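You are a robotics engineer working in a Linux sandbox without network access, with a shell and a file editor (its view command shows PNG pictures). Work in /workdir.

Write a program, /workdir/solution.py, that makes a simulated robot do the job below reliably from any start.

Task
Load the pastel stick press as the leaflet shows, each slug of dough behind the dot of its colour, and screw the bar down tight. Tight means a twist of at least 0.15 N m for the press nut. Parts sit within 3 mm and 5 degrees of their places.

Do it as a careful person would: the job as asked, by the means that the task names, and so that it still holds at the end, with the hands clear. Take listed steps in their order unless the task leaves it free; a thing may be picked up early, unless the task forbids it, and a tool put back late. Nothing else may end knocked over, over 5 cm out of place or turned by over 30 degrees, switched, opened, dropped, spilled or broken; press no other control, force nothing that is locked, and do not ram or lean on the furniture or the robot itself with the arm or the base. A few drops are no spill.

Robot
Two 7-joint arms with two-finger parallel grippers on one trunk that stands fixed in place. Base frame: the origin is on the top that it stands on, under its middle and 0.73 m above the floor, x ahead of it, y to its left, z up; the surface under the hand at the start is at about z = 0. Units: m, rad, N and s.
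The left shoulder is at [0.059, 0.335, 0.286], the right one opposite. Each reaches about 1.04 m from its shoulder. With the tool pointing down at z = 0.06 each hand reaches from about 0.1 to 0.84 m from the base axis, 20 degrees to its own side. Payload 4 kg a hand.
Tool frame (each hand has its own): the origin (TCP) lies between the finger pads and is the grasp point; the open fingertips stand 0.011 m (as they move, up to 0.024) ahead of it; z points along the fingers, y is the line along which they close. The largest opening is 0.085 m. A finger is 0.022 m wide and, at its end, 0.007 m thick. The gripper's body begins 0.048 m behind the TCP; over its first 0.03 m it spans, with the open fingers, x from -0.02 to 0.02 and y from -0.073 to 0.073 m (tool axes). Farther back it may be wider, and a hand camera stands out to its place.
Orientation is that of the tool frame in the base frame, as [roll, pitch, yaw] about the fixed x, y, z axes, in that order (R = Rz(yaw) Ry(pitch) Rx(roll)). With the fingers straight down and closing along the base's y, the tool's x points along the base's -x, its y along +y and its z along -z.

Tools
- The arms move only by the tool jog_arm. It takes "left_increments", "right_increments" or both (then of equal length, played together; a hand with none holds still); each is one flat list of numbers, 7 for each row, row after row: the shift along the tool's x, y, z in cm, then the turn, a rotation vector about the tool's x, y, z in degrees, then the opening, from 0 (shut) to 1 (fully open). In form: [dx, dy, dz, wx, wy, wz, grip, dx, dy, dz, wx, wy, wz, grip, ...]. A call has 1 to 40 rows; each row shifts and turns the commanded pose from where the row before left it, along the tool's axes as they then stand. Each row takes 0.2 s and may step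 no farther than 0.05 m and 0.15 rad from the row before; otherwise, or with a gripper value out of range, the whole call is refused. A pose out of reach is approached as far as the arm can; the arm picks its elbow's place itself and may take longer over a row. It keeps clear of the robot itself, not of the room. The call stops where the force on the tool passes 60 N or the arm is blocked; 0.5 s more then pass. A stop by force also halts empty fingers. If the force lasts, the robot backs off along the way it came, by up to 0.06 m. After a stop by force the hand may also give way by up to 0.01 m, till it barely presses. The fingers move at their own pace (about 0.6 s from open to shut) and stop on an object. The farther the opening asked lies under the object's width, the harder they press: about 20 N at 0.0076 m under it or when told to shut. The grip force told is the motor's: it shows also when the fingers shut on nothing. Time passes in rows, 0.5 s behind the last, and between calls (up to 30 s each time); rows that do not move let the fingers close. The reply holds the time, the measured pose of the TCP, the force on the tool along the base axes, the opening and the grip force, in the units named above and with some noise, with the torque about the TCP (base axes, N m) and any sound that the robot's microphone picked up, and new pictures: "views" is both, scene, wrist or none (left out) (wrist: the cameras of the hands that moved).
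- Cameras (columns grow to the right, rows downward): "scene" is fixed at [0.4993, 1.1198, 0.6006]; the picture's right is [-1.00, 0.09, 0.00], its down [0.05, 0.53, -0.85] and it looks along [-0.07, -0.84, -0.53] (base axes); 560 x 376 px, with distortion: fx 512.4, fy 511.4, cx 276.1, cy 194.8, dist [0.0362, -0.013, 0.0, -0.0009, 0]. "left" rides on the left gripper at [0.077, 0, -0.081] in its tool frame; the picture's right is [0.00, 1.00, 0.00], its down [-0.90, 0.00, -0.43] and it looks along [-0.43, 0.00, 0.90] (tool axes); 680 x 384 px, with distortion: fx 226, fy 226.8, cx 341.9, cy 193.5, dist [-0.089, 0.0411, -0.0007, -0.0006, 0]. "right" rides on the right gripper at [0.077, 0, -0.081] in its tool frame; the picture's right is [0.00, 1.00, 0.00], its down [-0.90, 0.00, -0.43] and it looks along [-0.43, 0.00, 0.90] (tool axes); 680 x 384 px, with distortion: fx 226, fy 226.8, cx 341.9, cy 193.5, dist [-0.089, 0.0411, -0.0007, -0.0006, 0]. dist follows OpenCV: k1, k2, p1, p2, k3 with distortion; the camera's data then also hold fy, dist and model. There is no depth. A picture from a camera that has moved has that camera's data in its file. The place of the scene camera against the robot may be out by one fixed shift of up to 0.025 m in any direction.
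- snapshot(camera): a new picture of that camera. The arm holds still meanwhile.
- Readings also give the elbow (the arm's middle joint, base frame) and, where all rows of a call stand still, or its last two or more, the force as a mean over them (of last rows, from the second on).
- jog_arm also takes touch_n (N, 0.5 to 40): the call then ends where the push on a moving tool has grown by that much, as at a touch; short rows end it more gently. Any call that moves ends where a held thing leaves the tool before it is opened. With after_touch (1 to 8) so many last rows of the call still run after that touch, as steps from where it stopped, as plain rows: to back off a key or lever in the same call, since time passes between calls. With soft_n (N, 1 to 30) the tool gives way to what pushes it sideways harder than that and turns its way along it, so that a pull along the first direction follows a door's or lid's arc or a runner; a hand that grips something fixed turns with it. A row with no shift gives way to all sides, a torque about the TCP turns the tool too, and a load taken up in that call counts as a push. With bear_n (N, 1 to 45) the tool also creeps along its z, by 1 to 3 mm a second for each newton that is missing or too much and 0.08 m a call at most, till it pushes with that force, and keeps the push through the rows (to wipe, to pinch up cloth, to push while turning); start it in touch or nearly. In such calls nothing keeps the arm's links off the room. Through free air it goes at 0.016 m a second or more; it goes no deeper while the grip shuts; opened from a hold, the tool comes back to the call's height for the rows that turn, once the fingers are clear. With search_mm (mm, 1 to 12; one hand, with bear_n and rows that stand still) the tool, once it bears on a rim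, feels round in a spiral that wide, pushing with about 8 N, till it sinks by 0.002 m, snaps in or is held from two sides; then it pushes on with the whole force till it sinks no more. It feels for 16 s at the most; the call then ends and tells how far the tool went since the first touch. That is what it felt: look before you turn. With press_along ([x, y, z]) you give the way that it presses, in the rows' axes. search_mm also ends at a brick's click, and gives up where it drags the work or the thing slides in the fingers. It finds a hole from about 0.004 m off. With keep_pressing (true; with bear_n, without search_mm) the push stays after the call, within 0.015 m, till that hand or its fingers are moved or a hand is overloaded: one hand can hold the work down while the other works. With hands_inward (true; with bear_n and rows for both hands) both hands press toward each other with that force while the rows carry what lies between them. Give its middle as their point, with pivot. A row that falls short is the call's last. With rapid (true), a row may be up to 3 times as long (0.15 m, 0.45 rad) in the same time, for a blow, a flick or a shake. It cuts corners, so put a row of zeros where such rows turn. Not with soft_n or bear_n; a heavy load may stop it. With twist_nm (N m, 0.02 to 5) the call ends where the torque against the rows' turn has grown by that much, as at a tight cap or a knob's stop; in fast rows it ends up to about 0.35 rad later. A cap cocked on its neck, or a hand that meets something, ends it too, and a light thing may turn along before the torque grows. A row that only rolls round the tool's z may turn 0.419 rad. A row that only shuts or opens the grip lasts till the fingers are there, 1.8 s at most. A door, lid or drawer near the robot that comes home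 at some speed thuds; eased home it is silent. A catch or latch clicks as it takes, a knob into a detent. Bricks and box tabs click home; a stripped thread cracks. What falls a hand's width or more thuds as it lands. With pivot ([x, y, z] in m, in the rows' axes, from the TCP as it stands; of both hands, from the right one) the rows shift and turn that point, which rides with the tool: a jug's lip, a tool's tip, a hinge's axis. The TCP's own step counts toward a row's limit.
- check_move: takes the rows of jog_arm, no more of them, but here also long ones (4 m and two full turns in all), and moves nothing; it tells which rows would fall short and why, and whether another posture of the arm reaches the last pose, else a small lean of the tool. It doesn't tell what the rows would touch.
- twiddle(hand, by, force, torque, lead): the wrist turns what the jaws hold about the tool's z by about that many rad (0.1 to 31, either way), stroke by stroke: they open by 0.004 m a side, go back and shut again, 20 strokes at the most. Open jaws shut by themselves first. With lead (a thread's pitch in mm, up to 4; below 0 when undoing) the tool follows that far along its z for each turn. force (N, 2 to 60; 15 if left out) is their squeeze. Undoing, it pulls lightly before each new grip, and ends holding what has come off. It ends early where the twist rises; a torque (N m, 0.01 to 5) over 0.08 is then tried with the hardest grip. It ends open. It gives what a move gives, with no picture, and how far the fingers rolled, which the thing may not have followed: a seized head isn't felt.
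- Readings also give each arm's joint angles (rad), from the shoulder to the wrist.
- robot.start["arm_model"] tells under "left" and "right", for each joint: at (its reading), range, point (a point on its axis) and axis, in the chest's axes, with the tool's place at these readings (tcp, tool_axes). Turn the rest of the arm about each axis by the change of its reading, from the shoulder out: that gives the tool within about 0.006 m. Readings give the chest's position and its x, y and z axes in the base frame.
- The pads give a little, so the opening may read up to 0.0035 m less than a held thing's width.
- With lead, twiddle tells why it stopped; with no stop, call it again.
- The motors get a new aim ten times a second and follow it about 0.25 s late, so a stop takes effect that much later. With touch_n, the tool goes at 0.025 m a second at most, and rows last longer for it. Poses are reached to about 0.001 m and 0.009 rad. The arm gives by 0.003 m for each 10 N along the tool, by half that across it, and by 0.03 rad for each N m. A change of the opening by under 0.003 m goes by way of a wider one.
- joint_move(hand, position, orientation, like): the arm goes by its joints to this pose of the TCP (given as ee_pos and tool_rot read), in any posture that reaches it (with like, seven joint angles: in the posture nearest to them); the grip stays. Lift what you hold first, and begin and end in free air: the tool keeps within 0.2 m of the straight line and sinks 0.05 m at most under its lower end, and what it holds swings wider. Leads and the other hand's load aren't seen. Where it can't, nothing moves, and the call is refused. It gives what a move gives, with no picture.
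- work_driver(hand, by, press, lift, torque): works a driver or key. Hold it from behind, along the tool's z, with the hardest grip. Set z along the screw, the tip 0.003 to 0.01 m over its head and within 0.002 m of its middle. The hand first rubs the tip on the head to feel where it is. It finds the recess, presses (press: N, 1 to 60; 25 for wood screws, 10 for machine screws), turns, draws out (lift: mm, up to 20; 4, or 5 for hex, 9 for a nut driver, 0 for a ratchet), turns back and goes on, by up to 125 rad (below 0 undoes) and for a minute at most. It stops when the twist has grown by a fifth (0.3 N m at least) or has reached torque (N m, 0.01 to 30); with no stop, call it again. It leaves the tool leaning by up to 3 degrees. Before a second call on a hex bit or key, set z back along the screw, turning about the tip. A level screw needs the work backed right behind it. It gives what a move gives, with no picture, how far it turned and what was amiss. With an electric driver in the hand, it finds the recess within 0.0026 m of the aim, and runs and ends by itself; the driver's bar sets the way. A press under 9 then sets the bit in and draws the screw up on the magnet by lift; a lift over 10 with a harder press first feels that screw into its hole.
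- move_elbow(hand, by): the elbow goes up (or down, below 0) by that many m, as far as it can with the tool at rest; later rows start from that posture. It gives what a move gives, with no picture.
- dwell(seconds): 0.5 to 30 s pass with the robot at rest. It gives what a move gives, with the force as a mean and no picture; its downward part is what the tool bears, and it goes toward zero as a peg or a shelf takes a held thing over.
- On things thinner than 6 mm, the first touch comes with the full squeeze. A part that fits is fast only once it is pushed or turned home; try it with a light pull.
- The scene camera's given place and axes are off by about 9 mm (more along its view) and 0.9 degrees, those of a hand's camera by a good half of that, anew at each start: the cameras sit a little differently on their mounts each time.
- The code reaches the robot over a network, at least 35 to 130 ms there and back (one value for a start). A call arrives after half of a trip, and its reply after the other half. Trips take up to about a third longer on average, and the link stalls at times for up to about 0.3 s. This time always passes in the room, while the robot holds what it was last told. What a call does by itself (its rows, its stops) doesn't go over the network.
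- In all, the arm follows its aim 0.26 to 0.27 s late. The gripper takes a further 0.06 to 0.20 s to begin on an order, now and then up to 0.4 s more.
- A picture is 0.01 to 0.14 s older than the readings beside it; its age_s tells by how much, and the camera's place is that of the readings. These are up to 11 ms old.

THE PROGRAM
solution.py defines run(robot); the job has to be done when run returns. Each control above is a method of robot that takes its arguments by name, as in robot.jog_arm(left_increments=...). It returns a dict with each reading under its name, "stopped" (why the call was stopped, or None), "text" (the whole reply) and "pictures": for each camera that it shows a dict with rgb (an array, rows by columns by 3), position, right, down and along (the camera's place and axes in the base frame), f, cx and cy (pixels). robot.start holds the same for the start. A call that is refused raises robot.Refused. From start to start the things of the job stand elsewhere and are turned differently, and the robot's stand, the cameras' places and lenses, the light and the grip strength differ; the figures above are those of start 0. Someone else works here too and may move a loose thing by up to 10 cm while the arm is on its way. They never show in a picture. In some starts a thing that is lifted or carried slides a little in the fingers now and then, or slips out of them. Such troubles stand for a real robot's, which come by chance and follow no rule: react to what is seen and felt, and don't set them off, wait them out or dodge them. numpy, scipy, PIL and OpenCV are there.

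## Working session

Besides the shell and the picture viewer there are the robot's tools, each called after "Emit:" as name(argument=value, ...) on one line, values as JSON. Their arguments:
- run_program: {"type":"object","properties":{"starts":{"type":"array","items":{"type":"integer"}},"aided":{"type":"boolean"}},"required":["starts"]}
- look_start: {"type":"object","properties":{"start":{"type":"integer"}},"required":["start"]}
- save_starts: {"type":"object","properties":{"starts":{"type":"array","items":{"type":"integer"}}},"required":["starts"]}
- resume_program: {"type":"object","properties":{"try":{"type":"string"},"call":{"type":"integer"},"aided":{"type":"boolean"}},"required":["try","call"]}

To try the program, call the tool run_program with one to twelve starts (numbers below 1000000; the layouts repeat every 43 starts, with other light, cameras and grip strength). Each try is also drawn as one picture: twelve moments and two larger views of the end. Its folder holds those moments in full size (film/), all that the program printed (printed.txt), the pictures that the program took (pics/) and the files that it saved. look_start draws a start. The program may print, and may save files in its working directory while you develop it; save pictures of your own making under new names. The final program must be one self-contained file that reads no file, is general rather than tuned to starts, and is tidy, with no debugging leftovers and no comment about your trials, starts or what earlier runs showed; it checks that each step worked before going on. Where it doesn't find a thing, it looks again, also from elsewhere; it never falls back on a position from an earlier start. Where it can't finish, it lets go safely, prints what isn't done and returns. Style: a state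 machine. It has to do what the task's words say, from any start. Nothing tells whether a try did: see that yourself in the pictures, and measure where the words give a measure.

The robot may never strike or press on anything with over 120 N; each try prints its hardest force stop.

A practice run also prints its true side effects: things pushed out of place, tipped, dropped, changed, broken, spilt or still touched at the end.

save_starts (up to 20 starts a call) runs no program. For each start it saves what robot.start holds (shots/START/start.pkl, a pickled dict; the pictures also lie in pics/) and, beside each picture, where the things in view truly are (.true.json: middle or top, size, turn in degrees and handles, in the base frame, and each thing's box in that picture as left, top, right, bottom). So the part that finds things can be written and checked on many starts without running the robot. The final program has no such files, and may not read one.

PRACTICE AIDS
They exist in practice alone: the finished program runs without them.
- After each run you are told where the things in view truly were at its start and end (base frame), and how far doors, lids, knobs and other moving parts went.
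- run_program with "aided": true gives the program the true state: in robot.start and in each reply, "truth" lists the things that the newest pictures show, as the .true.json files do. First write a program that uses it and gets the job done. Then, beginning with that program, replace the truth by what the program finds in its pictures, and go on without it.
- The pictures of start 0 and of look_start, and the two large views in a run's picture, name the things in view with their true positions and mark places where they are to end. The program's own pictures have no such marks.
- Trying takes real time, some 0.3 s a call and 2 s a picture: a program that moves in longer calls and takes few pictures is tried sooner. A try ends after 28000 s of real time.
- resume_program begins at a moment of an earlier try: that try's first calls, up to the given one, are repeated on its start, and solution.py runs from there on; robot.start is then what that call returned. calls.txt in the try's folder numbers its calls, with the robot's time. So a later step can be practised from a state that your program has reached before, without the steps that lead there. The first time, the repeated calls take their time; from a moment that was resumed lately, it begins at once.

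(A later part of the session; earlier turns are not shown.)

View /workdir/tmp/a.png

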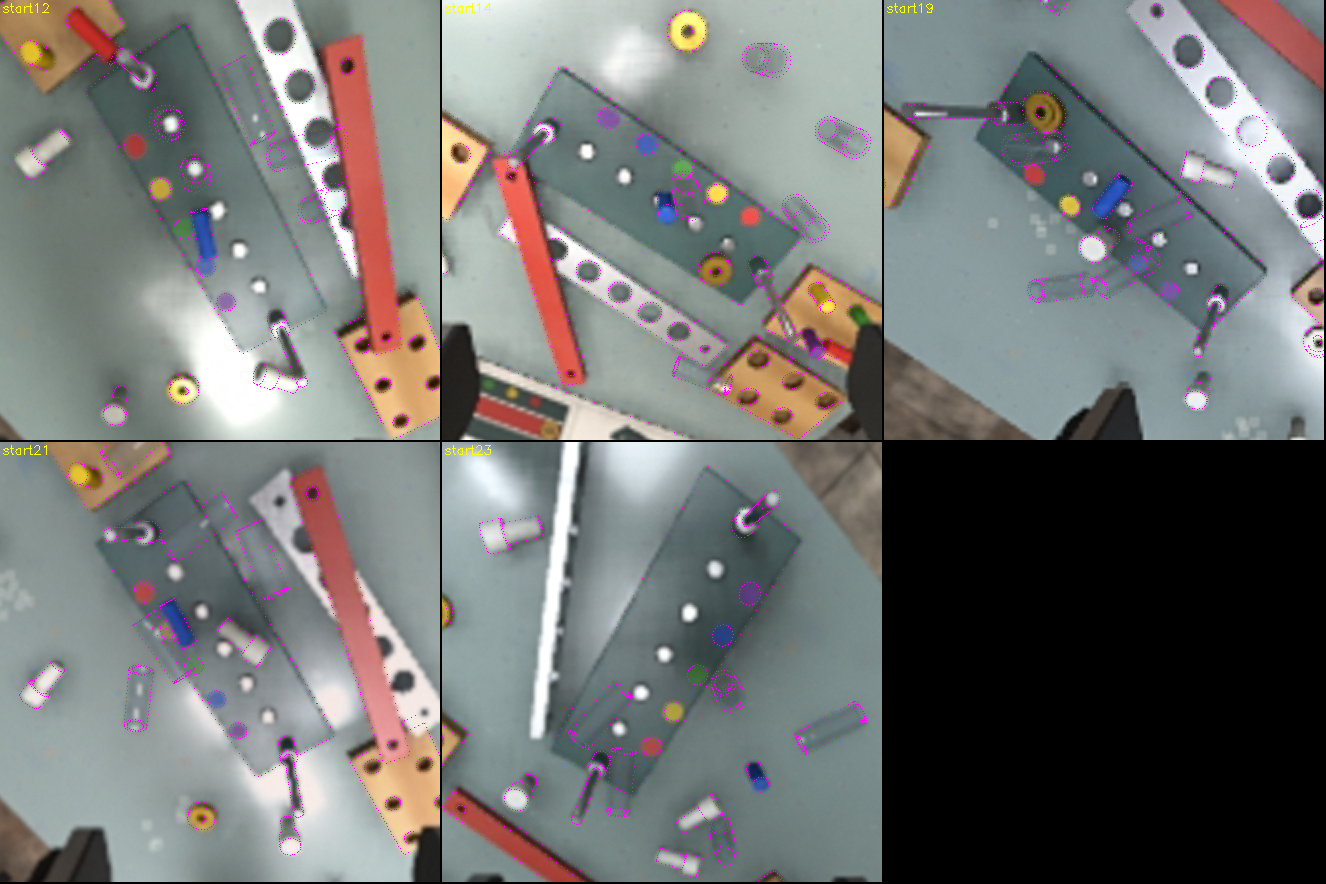

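```bash
cd /workdir; ls; ls dev dev/src tmp | head -100; wc -l dev/src/*; cat tmp/drop.py; df -h /workdir | tail -1
```

```text
dev
pics
runs
shots
solution.py
start0
tmp
dev:
build.py
data.py
ed.py
harness.py
hooks.py
lib.py
measure.py
mini.py
mlp.py
mont.py
par.sh
show.sh
src
truth.py
tv.py

dev/src:
00_head.py
10_geometry.py
12_shapes.py
13_steps.py
15_camera.py
16_fit.py
17_chart.py
18_find.py
19_bench.py
20_arm.py
25_plan.py
30_job.py

tmp:
a.png
b.png
ba.py
c.png
c.py
cal.pkl
collect.py
drop.py
e.py
e1.py
exp.py
exp_carry.py
f.py
flat0.pkl
g.py
geo.py
hand.py
integ.py
l.py
m2.py
n1.py
n2.py
n3.py
n4.py
o.py
o_023_start12.png
o_023_start14.png
o_023_start17.png
o_023_start19.png
o_023_start21.png
o_023_start22.png
o_023_start23.png
o_023_start28.png
o_023_start9.png
p.py
p2.py
p3.py
q.pkl
q.py
r.py
r2.py
s2.py
s3.py
short.py
src_old
stats.py
t.py
t1.py
t2.py
t3.py
t4.py
t5.py
t6.py
t7.py
t8.py
tv
v.py
w.py
w_013_start11.pkl
w_013_start13.pkl
w_013_start16.pkl
w_013_start2.pkl
w_013_start3.pkl
w_013_start36.pkl
w_017_start24.pkl
w_017_start25.pkl
w_017_start43.pkl
w_017_start44.pkl
    25 dev/src/00_head.py
   113 dev/src/10_geometry.py
   161 dev/src/12_shapes.py
    23 dev/src/13_steps.py
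   124 dev/src/15_camera.py
    89 dev/src/16_fit.py
    41 dev/src/17_chart.py
   218 dev/src/18_find.py
   266 dev/src/19_bench.py
   207 dev/src/20_arm.py
   307 dev/src/25_plan.py
   465 dev/src/30_job.py
  2039 total
# forced drops (dev only). _DROP: chance per step name prefix
_DROP={'red':.25,'yel':.25,'gre':.25,'blu':.25,'pur':.25,'ram':.25,'nut':.4}
_CHEAT=True;_LIMIT=2200
_trav=Job.travel;_done=set()
def _travel(s,goal,look=False):
    a=s.arm;R=_G['rec'];rng=_G.setdefault('rng',np.random.default_rng(int(R.start['pictures']['scene']['rgb'].sum())))
    if a.load and s.step not in _done:
        _done.add(s.step)
        if rng.random()<_DROP.get(s.step.name[:3],0) and _time.time()-R.t0<_LIMIT:
            rows=paced(a.aim,s.planner.route(a,goal),ease=2.0);k=int(rng.integers(1,max(2,len(rows)-4)))
            rr=a.rows(rows[:k+4])[:40]
            for _,row in rr[k:]: row[6]=min(1,(s.plan.width+8)/FULL_GAP)
            s.link.call('jog_arm',views='none',**a.increments(rr));a.aim=a.pose;a.set_opening(a.opening)
            P('   FORCED DROP',s.step.name,k,len(rows),a.pose.at);s.check_hold()
    return _trav(s,goal,look)
Job.travel=_travel
def _stock(s,r,v,*a):
    T={}
    for x in v: T.update({tuple(t['centre']):t['name'] for t in x.truth or [] if t['name'].split()[-1] in('tube','slug','rammer')})
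    P('   unexplained truth',[(n,c) for c,n in T.items() if all(norm(t.middle-1000*vec(*c))>8 for t in s.things)])
_after(Bench,'take_stock',_stock)
_after(Arm,'view',lambda s,r:setattr(r,'truth',_G['rec'].truth))
_after(View,'renewed',lambda s,r:setattr(r,'truth',s.truth))
_ch=Job.choose
Job.choose=lambda s:State.RETIRE if _time.time()-_G['rec'].t0>_LIMIT+900 else _ch(s)
MOST_TRIES=5
/dev/vda        252G  6.1G   76G   8% /
```

```bash
cd /workdir; cat dev/src/00_head.py dev/src/10_geometry.py dev/src/12_shapes.py dev/src/13_steps.py
```

```text
"""Loads the pastel stick press as its leaflet shows and screws the bar down.

Order: mould tubes on the studs, guide plate, slugs behind their dots, rammers, bar, nuts.
Lengths are in mm and angles in rad, except where the robot's controls are called.
"""
from collections import Counter
from contextlib import suppress
from copy import copy
from dataclasses import dataclass, field, replace
from enum import Enum, auto
from functools import cached_property, lru_cache

import cv2
import numpy as np
from scipy import ndimage
from scipy.spatial.transform import Rotation

PI = np.pi
DEG = PI / 180
UP = np.array([0.0, 0.0, 1.0])


class Trouble(Exception):
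    """A step did not work out."""


# ---------------------------------------------------------------- geometry

def vec(*values):
    return np.array(values, float)


def norm(v):
    return np.sqrt(np.einsum("...i,...i", v, v))


def unit(v):
    return v / np.maximum(norm(v), 1e-9)[..., None]


def wrap(angle, period=2 * PI):
    return (angle + period / 2) % period - period / 2


def heading(angle):
    return np.stack([np.cos(angle), np.sin(angle), np.zeros_like(angle)], -1)


def bearing(v):
    return np.arctan2(v[..., 1], v[..., 0])


def at_height(point, z):
    return vec(point[0], point[1], z)


def turn(rotvec):
    return cv2.Rodrigues(np.asarray(rotvec, float))[0]


def turn_of(matrix):
    return Rotation.from_matrix(matrix).as_rotvec()


def yawed(angle):
    return turn(UP * angle)


def turn_between(a, b):
    """The shortest turn that takes direction a to direction b."""
    axis = np.cross(a, b)
    return unit(axis) * np.arctan2(norm(axis), a @ b)


TOOL_DOWN = np.diag([-1.0, 1.0, -1.0])


def tool_axes(yaw, pitch=0.0):
    """The tool facing yaw with its camera behind it; pitch swings the fingers forward."""
    return yawed(yaw) @ turn(vec(0, -pitch, 0)) @ TOOL_DOWN


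def lean_and_yaw(axes):
    lean = turn_between(-UP, axes[:, 2])
    return lean, bearing(-(turn(-lean) @ axes)[:, 0])


@dataclass(frozen=True)
class Pose:
    at: np.ndarray
    axes: np.ndarray

    def __matmul__(self, other):
        return Pose(self.outer(other.at), self.axes @ other.axes)

    def outer(self, points):
        return points @ self.axes.T + self.at

    def inner(self, points):
        return (points - self.at) @ self.axes

    def inverse(self):
        return Pose(-self.at @ self.axes, self.axes.T)

    def shifted(self, by):
        return Pose(self.at + by, self.axes)

    def toward(self, other, share):
        return Pose(self.at + share * (other.at - self.at),
                    self.axes @ turn(share * turn_of(self.axes.T @ other.axes)))

    def angle_to(self, other):
        return norm(turn_of(self.axes.T @ other.axes))


def level_pose(x, y, z=0.0, yaw=0.0):
    return Pose(vec(x, y, z), yawed(yaw))


def straight(start, end, step=45.0, swing=0.14):
    """Poses along the straight way from start (left out) to end."""
    count = int(max(1, np.ceil(norm(end.at - start.at) / step), np.ceil(start.angle_to(end) / swing)))
    return [start.toward(end, (i + 1) / count) for i in range(count)]


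def paced(start, path, pace=44.0, ease=1.0):
    """Poses along the path, one to a row: speeding up to pace, and slowing down to ease at the end."""
    poses = [start, *path]
    effort = np.cumsum([0] + [max(norm(b.at - a.at), 320 * a.angle_to(b)) + 1e-6 for a, b in zip(poses, poses[1:])])
    rows, done = [], 0.0
    while True:
        done += min(pace, 12 + done, max(ease, (effort[-1] - done) / 2))
        if done >= effort[-1]:
            return rows + [poses[-1]]
        mark = np.interp(done, effort, range(len(poses)))
        rows.append(poses[int(mark)].toward(poses[int(mark) + 1], mark % 1))


# ---------------------------------------------------------------- the things and their shapes

def block(length, width, low, high, x=0.0, y=0.0):
    return x, y, length / 2, width / 2, 0.0, low, high


def rod(radius, low, high, x=0.0, y=0.0):
    return x, y, 0.0, 0.0, radius, low, high


def ring_edge(x, y, z, radius):
    angles = np.linspace(0, 2 * PI, 12 + 2 * int(radius / 1.5), endpoint=False)
    return np.c_[vec(x, y, z) + radius * heading(angles), heading(angles + PI / 2)]


def line_edge(a, b):
    count = int(np.clip(norm(b - a) / 4, 2, 36))
    shares = (np.arange(count)[:, None] + 0.5) / count
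    return np.c_[a + shares * (b - a), np.tile(unit(b - a), (count, 1))]


class Shape:
    """Blocks and rods along the z axis, with rings (x, y, z, radius) for holes and marks."""

    def __init__(self, name, colour, solids, rings=()):
        self.name, self.colour, self.solids, self.rings = name, colour, np.array(solids), rings
        self.clear = colour == "clear"
        self.height = self.solids[:, 6].max()
        self.length, self.width = 2 * (self.solids[:, 2:4] + self.solids[:, 4:5]).max(0)
        self.middle = vec(*self.solids[0, :2], self.height / 2)
        self.round = not self.solids[:, 2].any()
        self.headed = self.round and len(solids) > 1          # it matters which end is up
        self.extent = norm(vec(self.length, self.width, self.height)) / 2

    def radius(self, heights):
        """Of a round shape, at each of the heights."""
        return self.solids[np.searchsorted(self.solids[:, 6], heights), 4]

    def distance(self, points):
        """From each point to the surface, below zero inside."""
        x, y, half_x, half_y, radius, low, high = self.solids.T
        dx, dy = np.abs(points[..., :1] - x) - half_x, np.abs(points[..., 1:2] - y) - half_y
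        side = np.hypot(np.maximum(dx, 0), np.maximum(dy, 0)) + np.minimum(np.maximum(dx, dy), 0) - radius
        end = np.maximum(low - points[..., 2:], points[..., 2:] - high)
        return (np.hypot(np.maximum(side, 0), np.maximum(end, 0)) + np.minimum(np.maximum(side, end), 0)).min(-1)

    @cached_property
    def creases(self):
        edges = [ring_edge(*ring) for ring in self.rings]
        for x, y, half_x, half_y, radius, low, high in self.solids:
            for z in (low, high) if high - low > 5 else (high,):
                corners = vec(x, y, z) + np.array([(1, 1, 0), (-1, 1, 0), (-1, -1, 0), (1, -1, 0)]) * (half_x, half_y, 0)
                edges += [ring_edge(x, y, z, radius)] if radius else map(line_edge, corners, np.roll(corners, -1, 0))
        return np.vstack(edges)

    def edges(self, eye):
        """Points (first three columns) and directions of all creases, and of the rods' sides as seen from eye."""
        edges = [self.creases]
        for x, y, _, _, radius, low, high in self.solids[self.solids[:, 4] > 0]:
            sight = eye - vec(x, y, eye[2])
            spread = np.arccos(radius / max(norm(sight), radius))
            for side, ends in ((-1, (high, low)), (1, (low, high))):
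                foot = vec(x, y, 0) + radius * heading(bearing(sight) + side * spread)
                edges.append(line_edge(foot + UP * ends[0], foot + UP * ends[1]))
        return np.vstack(edges)

    @cached_property
    def balls(self):
        """Balls (x, y, z, radius) that roughly fill the shape."""
        spans = [np.linspace(-1, 1, 1 + int(size / 14 + 0.5) * 2) * max(size / 2 - 4, 0)
                 for size in (self.length, self.width, self.height)]
        points = np.stack(np.meshgrid(*spans), -1).reshape(-1, 3) + self.middle
        depth = -self.distance(points)
        return np.c_[points, depth][depth > 0]


PITCH, POST_X, DOT_Y = 38.0, 112.0, -33.0
SLOTS = PITCH * np.arange(-2, 3)
POSTS = (-POST_X, POST_X)
DECK, STUD_TOP, COLLAR_TOP, POST_TOP = 16.0, 22.0, 46.0, 134.0
LEAFLET_LEAN = 25 * DEG

BASE = Shape("press base", "dark teal",
             [block(260, 90, 0, DECK)] + [rod(8, DECK, COLLAR_TOP, x) for x in POSTS]
             + [rod(3.8, COLLAR_TOP, POST_TOP, x) for x in POSTS],
             [(x, DOT_Y, DECK + 0.2, 8.5) for x in SLOTS])
PLATE = Shape("guide plate", "steel", [block(256, 36, 0, 10)],
              [(x, 0, 10, 11.8) for x in SLOTS] + [(x, 0, 10, 4.6) for x in POSTS])
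BAR = Shape("bar", "red", [block(256, 26, 0, 14)], [(x, 0, 14, 4.6) for x in POSTS])
TUBE = Shape("tube", "clear", [rod(11.1, 0, 60)], [(0, 0, z, 8.1) for z in (0, 60)])
SLUGS = [Shape(f"{colour} slug", colour, [rod(7.1, 0, 40)]) for colour in ("red", "yellow", "green", "blue", "purple")]
RAMMER = Shape("rammer", "steel", [rod(7.2, 0, 28), rod(10.8, 28, 44)])
NUT = Shape("nut", "brass", [rod(11, 0, 4), rod(14.7, 4, 14)], [(0, 0, z, 4.4) for z in (0, 14)])
RACK_HOLES = np.array([(26.0 * k, 23.0 if k % 2 else -23.0, 4.0) for k in range(-2, 3)])
RACKS = [Shape("rack", "wood", [block(140, 80, 0, height)], [(x, y, height, radius) for x, y, _ in RACK_HOLES])
         for height, radius in ((12, 12.0), (12, 8.2), (20, 8.2))]
LEAFLET = Shape("leaflet", "paper", [block(420, 297, -1, 3, y=151)])
PEDESTAL = Shape("pedestal", "", [rod(50, 0, 70), rod(68, 70, 400)])
TRUNK = Shape("trunk", "", [rod(55, 0, 650)])


@dataclass(eq=False)
class Thing:
    shape: Shape
    pose: Pose
    score: float = 0.0

    @property
    def middle(self):
        return self.pose.outer(self.shape.middle)

    @property
    def axis(self):
        return self.pose.axes[:, 2]

    @property
    def upright(self):
        return self.axis[2] > np.cos(10 * DEG)

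    @property
    def balls(self):
        return np.c_[self.pose.outer(self.shape.balls[:, :3]), self.shape.balls[:, 3]]

    def distance(self, points):
        return self.shape.distance(self.pose.inner(points))

    def hides(self, points, eye):
        """Which of the points it covers, seen from eye."""
        if self.shape.clear:
            return np.zeros(points.shape[:-1], bool)
        way, gone = unit(eye - points), 1.5
        for _ in range(14):
            room = self.distance(points + way * np.minimum(gone, norm(eye - points))[..., None])
            gone = gone + np.where(room < -0.05, 0, np.maximum(room, 0) + 1.0)
        return room < -0.05


FULL_GAP = 85.4


def fingertip(gap):
    """How far the fingertips stand ahead of the TCP."""
    return np.interp(gap, [0, 12, 26, 38, 52, 68, 85], [24.0, 24.4, 24.1, 22.8, 20.8, 17.0, 11.0])


@lru_cache(maxsize=None)
def hand_balls(gap):
    """Balls (x, y, z, radius) in the tool frame that fill the hand, from the fingertips to the wrist."""
    y, tip = gap / 2, fingertip(gap)
    knuckle = vec(59 + 5 * np.sin(gap / 30), -67 - 0.28 * gap, 9)
    finger = [(x, y + 3.7, tip - back, 3.7) for x in (-7.5, -2.5, 2.5, 7.5) for back in np.arange(3.7, 40, 6.5)]
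    finger += [(x, y + out, tip - 1, 1) for x in (-10, -3.5, 3.5, 10) for out in (1, 6.5)]
    finger += [(x, y + 9.5, tip - back, 4) for x in (-4, 4) for back in np.arange(10, 42, 6)]
    for share in np.linspace(0, 1, 5):
        finger += [(x, *(vec(y + 22, tip - 50, 9) * (1 - share) + share * knuckle)) for x in (-7, 7)]
        finger += [(x, *(vec(y + 8, tip - 47, 7) * (1 - share) + share * vec(13, -84, 7))) for x in (-13, 0, 13)]
    body = [(0, 0, -68, 18), (0, 22, -86, 21), (0, -22, -86, 21), (-40, 0, -102, 25), (80, 0, -101, 21), (52, 0, -115, 12)]
    body += [(0, 0, z, 45) for z in range(-135, -330, -35)] + [(60, side, -158, 27) for side in (-25, 0, 25)]
    return np.vstack([finger, np.array(finger) * (1, -1, 1, 1), body])


# ---------------------------------------------------------------- the steps of the leaflet

@dataclass(frozen=True)
class Step:
    """One part to go onto the press. Heights are those of the part's foot."""
    name: str
    shape: Shape
    x: float
    mouth: float       # where it first meets the press
    release: float     # where the hand lets go
    seat: float        # where it comes to rest


RAMMER_SEAT = STUD_TOP + SLUGS[0].height
BAR_SEAT = RAMMER_SEAT + RAMMER.height
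TUBE_TOP, NUT_START, NUT_SEAT = DECK + TUBE.height, POST_TOP - 6, BAR_SEAT + BAR.height
STEPS = ([Step(f"tube {i + 1}", TUBE, x, STUD_TOP, DECK, DECK) for i, x in enumerate(SLOTS)]
         + [Step(PLATE.name, PLATE, 0, POST_TOP, COLLAR_TOP, COLLAR_TOP)]
         + [Step(slug.name, slug, x, TUBE_TOP, TUBE_TOP - 15, STUD_TOP) for slug, x in zip(SLUGS, SLOTS)]
         + [Step(f"rammer {i + 1}", RAMMER, x, TUBE_TOP, RAMMER_SEAT, RAMMER_SEAT) for i, x in enumerate(SLOTS)]
         + [Step(BAR.name, BAR, 0, POST_TOP, BAR_SEAT, BAR_SEAT)]
         + [Step(f"nut {i + 1}", NUT, x, POST_TOP, NUT_START, NUT_START) for i, x in enumerate(POSTS)])
NUT_STEPS = STEPS[-2:]
```

```bash
cd /workdir; cat dev/src/30_job.py
```

```text
# ---------------------------------------------------------------- the job

SIDE_SIGHTS = [(-36, 12), (36, 12)]
ALL_SIGHTS = [(-36, 8), (0, 33), (36, 8)]
SQUEEZE = 9.0                          # how far under a part's width the fingers are told to shut
TIGHT = 0.27                           # N m; the task asks for 0.15 at least
THREAD = 1.25                          # the posts' pitch
FEELING = [(0, 0), (0, 0), (-1.5, 0), (1.5, 0), (0, -1.3), (0, 1.3), (-3, 0), (3, 0),
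           (-1.7, 1.5), (1.7, -1.5), (1.7, 1.5), (-1.7, -1.5)]           # along the tool's x and y
MOST_TRIES = 14                        # at any one step


def turns(first, second):
    """The nuts to turn, and how far over the bar each is to stop. The first stops short, or it would tip the bar."""
    return [(first, 1.8), (second, 0), (first, 0), (second, 0)]


class State(Enum):
    PREPARE = auto()
    SURVEY = auto()
    CALIBRATE = auto()
    CHOOSE = auto()
    SEARCH = auto()
    LOCATE = auto()
    PICK = auto()
    SET_DOWN = auto()
    INSERT = auto()
    VERIFY = auto()
    SCREW = auto()
    INSPECT = auto()
    RECOVER = auto()
    RETIRE = auto()
    DONE = auto()


class Job:
    """The state machine. Each state is the method of its name, which gives the next state."""

    def __init__(self, robot):
        self.link = Link(robot)
        self.arms = [Arm(self.link, name) for name in ("left", "right")]      # the working arm comes first
        self.arm = None                # the arm in use
        self.bench = Bench([arm.shoulder for arm in self.arms])
        self.planner = Planner(self.bench, self.arms)
        self.centre = None             # of the work
        self.views = []                # that one state leaves to the next
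        self.astray = False            # whether something has gone astray since the last survey
        self.step = self.part = self.plan = None
        self.turns = turns(*NUT_STEPS)
        self.tries = Counter()

    def run(self):
        state = State.PREPARE
        while state is not State.DONE:
            try:
                state = getattr(self, state.name.lower())()
            except Trouble as trouble:
                print(f"{state.name.lower()}: {trouble}")
                self.tries[self.step] += 1
                state = State.RECOVER if self.tries[self.step] <= MOST_TRIES else State.RETIRE

    # -- moving

    def travel(self, goal, look=False):
        arm = self.arm
        if not look and norm(goal.at - arm.aim.at) + 100 * goal.angle_to(arm.aim) < 5:
            return
        try:
            arm.follow(paced(arm.aim, self.planner.route(arm, goal), ease=2.0) + [goal] * look, look=look)
        except Trouble:
            self.check_hold()
            self.planner.shunned.append((arm, goal))
            raise
        self.check_hold()

    def rise(self, height):
        aim = self.arm.aim
        if aim.at[2] < height:
            self.arm.move(self.arm.drawn_in(Pose(at_height(aim.at, height), aim.axes)), ease=10.0)

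    def use(self, arm):
        """Changes to this arm, with the other one out of its way."""
        if arm is not self.arm:
            self.rise(330)
            self.travel(self.planner.parking(self.arm, self.centre) if self.arm is self.arms[0] else self.arm.home)
            self.tidy_elbow()
            self.arm = arm
        self.tidy_elbow()

    def tidy_elbow(self):
        if self.arm.askew:
            with suppress(Trouble):
                self.rise(260)
            self.arm.straighten()

    # -- holding

    @property
    def holds(self):
        return self.arm.load is not None and abs(self.arm.gap - self.plan.width) < 4.5

    @property
    def foot(self):
        """The height of the held part's foot."""
        return (self.arm.pose @ self.arm.load.pose).at[2]

    def check_hold(self):
        if self.arm.load and not self.holds:
            raise Trouble(f"the {self.part.shape.name} has left the fingers")

    def holding_at(self, pose):
        """The pose of the hand that has its load in this pose."""
        return pose @ self.arm.load.pose.inverse()

    def align(self, pose):
        """Corrects what the arm's readings show its load to be off the pose by."""
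        arm = self.arm
        for _ in range(3):
            held = arm.pose @ arm.load.pose
            miss = (pose.at - held.at) * (1, 1, 0)
            twist = 0.0 if arm.load.shape.round else wrap(bearing(pose.axes[:, 0]) - bearing(held.axes[:, 0]))
            if norm(miss) + POST_X * abs(twist) < 0.5:
                return
            arm.follow([Pose(arm.aim.at + 0.7 * miss, yawed(0.7 * twist) @ arm.aim.axes)])

    def lower(self, step):
        """Lowers the load till it touches, giving way sideways. Gives whether it has come all the way down."""
        arm = self.arm
        down = step.release + min(6.0, 0.62 * (step.mouth - step.release))
        for _ in range(3):
            arm.move(arm.aim.shifted(UP * (step.release - 2 - self.foot)), pace=3.0, touch_n=5, soft_n=1.5)
            self.check_hold()
            if not down < self.foot < step.mouth - 7:
                break
            arm.move(arm.aim.shifted(UP * 3), pace=1.5, soft_n=1.5)
        return self.foot <= down

    def let_go(self):
        arm = self.arm
        self.part.pose = arm.pose @ arm.load.pose
        arm.load = None
        arm.set_opening(self.plan.width + 10)
        arm.move(arm.aim.shifted(UP * 32), pace=8.0, ease=8.0)

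    def turn_nut(self, nut, height):
        """Turns a nut, stroke by stroke, to the height or till it is tight. Gives whether it is tight."""
        arm = self.arm
        arm.opening = NUT.width + 16
        way = 1 if nut.pose.at[2] > height else -1
        for _ in range(40):
            left = way * (nut.pose.at[2] - height) * 2 * PI / THREAD
            stroke = self.planner.stroke(nut, [arm])[1][::way]
            if left < 0.5:
                break
            self.travel(stroke[0].shifted(UP * 18))
            arm.move(stroke[0], pace=5.0, ease=1.0, touch_n=5)
            angle = min(left, ROLLS[len(stroke) - 1] - ROLLS[0])
            rolled, tight = arm.twiddle(way * angle, TIGHT if way > 0 else 3 * TIGHT, way * THREAD)
            nut.pose = nut.pose.shifted(-UP * way * THREAD * rolled / (2 * PI))
            arm.set_opening(NUT.width + 16)
            arm.move(arm.aim.shifted(UP * 18), pace=8.0)
            if tight:
                return True
        return False

    # -- looking

    def look_from(self, poses):
        views = []
        for pose in poses:
            self.travel(pose, look=True)
            views.append(self.arm.view())
            if pose.at[2] > 300:
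                self.tidy_elbow()
        if not views:
            raise Trouble("there is no place to look from")
        return views

    def look_round(self, target):
        if not self.arm.load:
            self.arm.opening = FULL_GAP
        return self.look_from(self.planner.circuit(self.arm, target))

    def look_closely(self, target, axes, sights):
        poses = self.planner.viewpoints(self.arm, target, axes, sights) or self.planner.circuit(self.arm, target)
        if poses and norm(poses[0].at - self.arm.aim.at) > norm(poses[-1].at - self.arm.aim.at):
            poses.reverse()
        return self.look_from(poses)

    def find_press(self):
        """Looks for the press from all round, and from high up if it has gone from its place."""
        bench, base = self.bench, self.bench.base
        for _ in range(3):
            expected = base.middle
            views = self.look_round(at_height(expected, 100))
            if not bench.refind(base, views):
                bench.refind(base, self.look_from(self.planner.stations(self.arm, bench.spots(expected, 500, 40), 5, expected, 400)))
            elif norm(base.middle - expected) < 40:
                return views
        raise Trouble("the press is not where it was")

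    def look_at_press(self, look):
        """Measures the press in the views that look() takes; again if it has moved."""
        base = self.bench.base
        for _ in range(3):
            expected, views = base.balls, look()
            shift = norm(base.balls - expected).max() if self.bench.refind(base, views) else np.inf
            if shift < 5:
                return views
            if shift > 12:
                self.find_press()
        raise Trouble("the press does not show clearly")

    def look_at_seat(self, step, axes):
        """Looks at a step's place on the press from two sides."""
        seat = vec(step.x, 0, max(45.0, step.seat))
        return self.look_at_press(lambda: self.look_closely(self.bench.base.pose.outer(seat), axes, SIDE_SIGHTS))

    def sits(self, step, axes):
        """Whether the step's part is in its place; where it does not seem to be, a look from all round decides."""
        arm, bench = self.arm, self.bench
        arm.opening = 60.0
        seat = vec(step.x, 0, max(60.0, step.seat))
        return (bench.check_seat(step, self.look_at_seat(step, axes))
                or bench.check_seat(step, self.look_at_press(lambda: self.look_round(bench.base.pose.outer(seat)))))

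    def measure_nut(self, step, axes):
        if not self.sits(step, axes):
            self.astray = True
            raise Trouble(f"{step.name} is not on its post")
        return self.bench.seated[step]

    # -- states

    def prepare(self):
        """Finds the bench in the first pictures, picks the arm nearer to the work and lifts both hands."""
        scene = View(self.link.robot.start["pictures"]["scene"], Lens())
        self.centre = self.bench.trace_outline([scene] + [arm.first_view for arm in self.arms])
        self.arms.sort(key=lambda arm: norm(arm.shoulder - self.centre))
        for self.arm in self.arms:
            self.rise(330)
        return State.SURVEY

    def survey(self):
        """Looks over the whole work, from other places each time, and takes stock of all that is loose."""
        arm, bench = self.arms[0], self.bench
        self.use(arm)
        self.rise(330)
        arm.opening = FULL_GAP
        spots = bench.spots(self.centre, 1100, 40)
        spots = spots[norm(spots - self.centre) < 480 + 20 * self.tries[self.step]]
        self.views += self.look_from(self.planner.stations(arm, spots, 12, self.centre, 500 if bench.every(LEAFLET) else 240))
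        views, self.views = self.views, []
        if not arm.calibrated:
            bench.calibrate(arm.lens, views, self.centre)
            views = self.views = [view.renewed() for view in views]
            bench.trace_outline(views)
        bench.things = bench.every(BASE, LEAFLET) + list(bench.seated.values())
        bench.take_stock(views, self.centre, 1200)
        self.astray = False
        return State.CHOOSE if arm.calibrated else State.CALIBRATE

    def calibrate(self):
        """Learns just how the camera sits on the hand in use: things must show in one place from all round."""
        arm, bench = self.arm, self.bench
        marks, play, views, reaches = [bench.base], LEVEL_PLAY, self.views, (4, 3)
        if arm is not self.arms[0]:
            marks, play, reaches = [copy(thing) for thing in bench.every(BASE, PLATE, BAR, *RACKS)], play / 100, (10, 8, 6, 4, 3)
            spots = np.vstack([mark.balls[::40, :3] for mark in marks])
            views = self.look_from(self.planner.stations(arm, spots, 7, self.centre, 600))
        views = views + self.look_from(self.planner.circuit(arm, at_height(bench.base.middle, 100)) or [arm.aim])
        for reach in reaches:
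            fit(marks, views, bench.loose(TUBE, RAMMER, *SLUGS), play, lens=arm.lens, reach=reach)
        arm.calibrated, self.views = True, []
        return State.CHOOSE

    def choose(self):
        """Takes the leaflet's next step, and the part for it that is easiest to fetch."""
        self.step = step = next((step for step in STEPS if step not in self.bench.seated), None)
        if not step:
            return State.SCREW if self.turns else State.RETIRE
        plans = [(part, plan) for part in self.bench.loose(step.shape)
                 if part.score >= CLEARLY and (plan := self.planner.plan(part, step))]
        if not plans:
            return State.SEARCH
        self.part, self.plan = min(plans, key=lambda pair: pair[1].cost)
        return State.LOCATE

    def search(self):
        """Looks from all round at each place where the part for the step has shown only faintly."""
        bench, shape = self.bench, self.step.shape
        self.use(self.arms[0])
        for part in ranked(bench.loose(shape)):
            part.score, least = 0.0, max(FAINTLY, CLEARLY - 0.02 * self.tries[self.step])
            seen = self.planner.circuit(self.arm, part.middle) and bench.refind(part, self.look_round(part.middle))
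            if not seen or part.score < least:
                bench.discard(part)
            elif self.planner.plan(part, self.step):
                part.score = max(part.score, CLEARLY)
                return State.CHOOSE
        self.astray = True
        raise Trouble(f"no {shape.name} is in view and in reach")

    def locate(self):
        """Measures the part and its neighbours from close by, and plans the grasp anew."""
        bench, part = self.bench, self.part
        self.use(self.plan.arm)
        if not self.arm.calibrated:
            return State.CALIBRATE
        self.arm.opening = 60.0
        expected = part.middle
        views = self.look_closely(expected, self.plan.grasp.axes, ALL_SIGHTS)
        if not bench.refind(part, views):
            bench.discard(part)
            self.astray = True
            raise Trouble(f"the {part.shape.name} is not where it was seen")
        for thing in bench.besides(part, bench.base, *bench.every(LEAFLET), *bench.seated.values()):
            if thing.distance(part.middle) < 90 and sum(view.cover(thing.middle) > 0.8 for view in views) > 1:
                bench.refind(thing, views)
        confirmed = self.plan.doubted and norm(part.middle - expected) < 3
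        self.plan = self.planner.plan(part, self.step)
        if not self.plan or self.plan.arm is not self.arm or norm(part.middle - expected) > 35:
            raise Trouble(f"the {part.shape.name} needs another approach")
        self.plan.doubted = confirmed
        return State.PICK

    def pick(self):
        """Makes sure that the part is still there, grips it and lifts it."""
        arm, plan, part = self.arm, self.plan, self.part
        arm.opening = plan.opening
        self.travel(plan.grasp.shifted(UP * 45), look=True)
        if not plan.doubted and not self.bench.shows(part, [arm.view()]) and self.tries[self.step] < MOST_TRIES - 3:
            plan.doubted = True
            self.tries[self.step] += 0.5
            return State.LOCATE
        self.planner.shunned.append((arm, plan.grasp))
        if not arm.can_move(plan.grasp):
            raise Trouble(f"the {part.shape.name} is out of reach")
        if all(arm.move(plan.grasp, pace=5.0, ease=1.0, touch_n=5) and arm.pose.at[2] > plan.grasp.at[2] + 2.5
               for _ in range(2)):
            raise Trouble(f"the fingers met something on the way to the {part.shape.name}")
        arm.set_opening(plan.width - SQUEEZE)
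        held = arm.pose.inverse() @ plan.grasp @ plan.load.pose
        arm.load = Thing(part.shape, plan.load.pose.shifted((held.at - plan.load.pose.at) * (1, 0, 1)))
        if not self.holds:
            self.bench.discard(part)
            raise Trouble(f"the fingers did not get the {part.shape.name}")
        self.bench.things.remove(part)
        arm.move(arm.aim.shifted(UP * 14), pace=5.0, ease=5.0)
        self.check_hold()
        self.planner.shunned.pop()
        return State.SET_DOWN if plan.staged else State.INSERT

    def set_down(self):
        """Puts the part on a clear place of the bench, to grip it afresh from there."""
        arm, down = self.arm, self.holding_at(self.plan.goal)
        self.travel(down.shifted(UP * 10))
        for _ in range(2):
            if arm.pose.at[2] > down.at[2]:
                arm.move(down.shifted(-UP * 10), pace=2.0, touch_n=4)
        self.check_hold()
        self.let_go()
        if not self.part.shape.round:
            self.part.pose = self.plan.goal
        self.bench.things.append(self.part)
        self.tries[self.step] += 0.5
        return State.CHOOSE if self.tries[self.step] <= MOST_TRIES else State.RETIRE

    def insert(self):
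        """Lowers the part onto its place by feel, and tries a little to the side wherever it is caught."""
        arm, step, base = self.arm, self.step, self.bench.base
        over = (base.pose.inverse() @ self.plan.goal).shifted(UP * (step.mouth + 4 - step.release))
        if step.shape.round:
            self.look_at_press(lambda: self.look_from([self.holding_at(base.pose @ over).shifted(UP * 20)]))
        else:
            view = self.look_at_seat(step, self.holding_at(base.pose @ over).axes)[-1]
            fit([arm.load], [View(view.picture, arm.lens, level_pose(0, 0), arm.gap)], play=HELD_PLAY, reach=5)
        self.travel(self.holding_at(base.pose @ over).shifted(UP * 20))
        for offset in FEELING:
            aim = (base.pose @ over).shifted(arm.aim.axes @ vec(*offset, 0) * (1, 1, 0))
            arm.move(self.holding_at(aim), pace=4.0, ease=1.0, touch_n=8)
            self.align(aim)
            if self.lower(step):
                self.let_go()
                return State.VERIFY
            arm.move(arm.aim.shifted(UP * max(aim.at[2] - self.foot, 3)), pace=4.0, ease=4.0, soft_n=2)
        raise Trouble(f"the {step.shape.name} does not go onto its place")

    def verify(self):
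        """Looks whether the part sits in its place."""
        if not self.sits(self.step, self.arm.aim.axes):
            self.astray = True
            raise Trouble(f"{self.step.name} is not in its place")
        self.turns = turns(*NUT_STEPS[::-1])
        return State.CHOOSE

    def screw(self):
        """Makes the next turn of a nut, and looks whether the nut has come to its height."""
        step, short = self.turns[0]
        arm, stroke = self.planner.stroke(self.bench.seated[step], self.arms)
        self.use(arm)
        if not arm.calibrated:
            return State.CALIBRATE
        axes = stroke[len(stroke) // 2].axes
        tight = self.turn_nut(self.measure_nut(step, axes), NUT_SEAT + (short or -3))
        if self.measure_nut(step, axes).pose.at[2] > NUT_SEAT + short + 2.2:
            if tight:
                self.turns = turns(*sorted(NUT_STEPS, key=lambda each: each is step))
            raise Trouble(f"{step.name} has not come down")
        if not short and not tight:
            raise Trouble(f"{step.name} has not come tight")
        self.turns.pop(0)
        return State.CHOOSE

    def inspect(self):
        """After something has gone astray: looks which places of the step's kind are filled."""
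        bench = self.bench
        self.use(self.arms[0])
        views = self.views = self.find_press()
        for step in STEPS:
            if step.shape is (self.step or STEPS[-1]).shape and (step in bench.seated) != bench.check_seat(step, views):
                self.sits(step, self.arm.aim.axes)
        return State.SURVEY

    def recover(self):
        """Gets the hand clear. A part that it still holds is put down, and what has gone astray is looked for."""
        arm, self.views = self.arm, []
        if not self.arms[0].calibrated:
            return State.PREPARE
        if self.holds:
            if self.foot < self.step.mouth + 10:
                arm.move(arm.aim.shifted(UP * (self.step.mouth + 10 - self.foot)), pace=5.0, ease=5.0, soft_n=2)
            self.plan = self.planner.shelving(self.plan, self.part) or self.plan
            return State.SET_DOWN if self.plan.staged else State.INSERT
        if arm.load:
            arm.load, self.astray = None, True
            arm.set_opening(max(self.plan.opening, arm.gap + 6))
        try:
            self.rise(200)
        except Trouble:
            arm.straighten()
        if self.astray:
            return State.INSPECT
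        return State.SURVEY if self.step and not self.bench.loose(self.step.shape) else State.CHOOSE

    def retire(self):
        """Puts down what is held, takes the hand clear and tells what is not done."""
        with suppress(Trouble):
            if self.arm and self.holds and self.recover() is State.SET_DOWN:
                self.set_down()
        with suppress(Trouble):
            if self.arm and self.holds:
                self.arm.move(self.arm.aim.shifted(-UP * self.foot), pace=5.0, touch_n=4)
                self.let_go()
        with suppress(Trouble):
            if self.arm:
                self.rise(330)
        undone = [step.name for step in STEPS if step not in self.bench.seated]
        undone += ["tightening the nuts"] * bool(undone or self.turns)
        print("Not done: " + ", ".join(undone) if undone else "The press is loaded and both nuts are tight.")
        return State.DONE


def run(robot):
    Job(robot).run()
```

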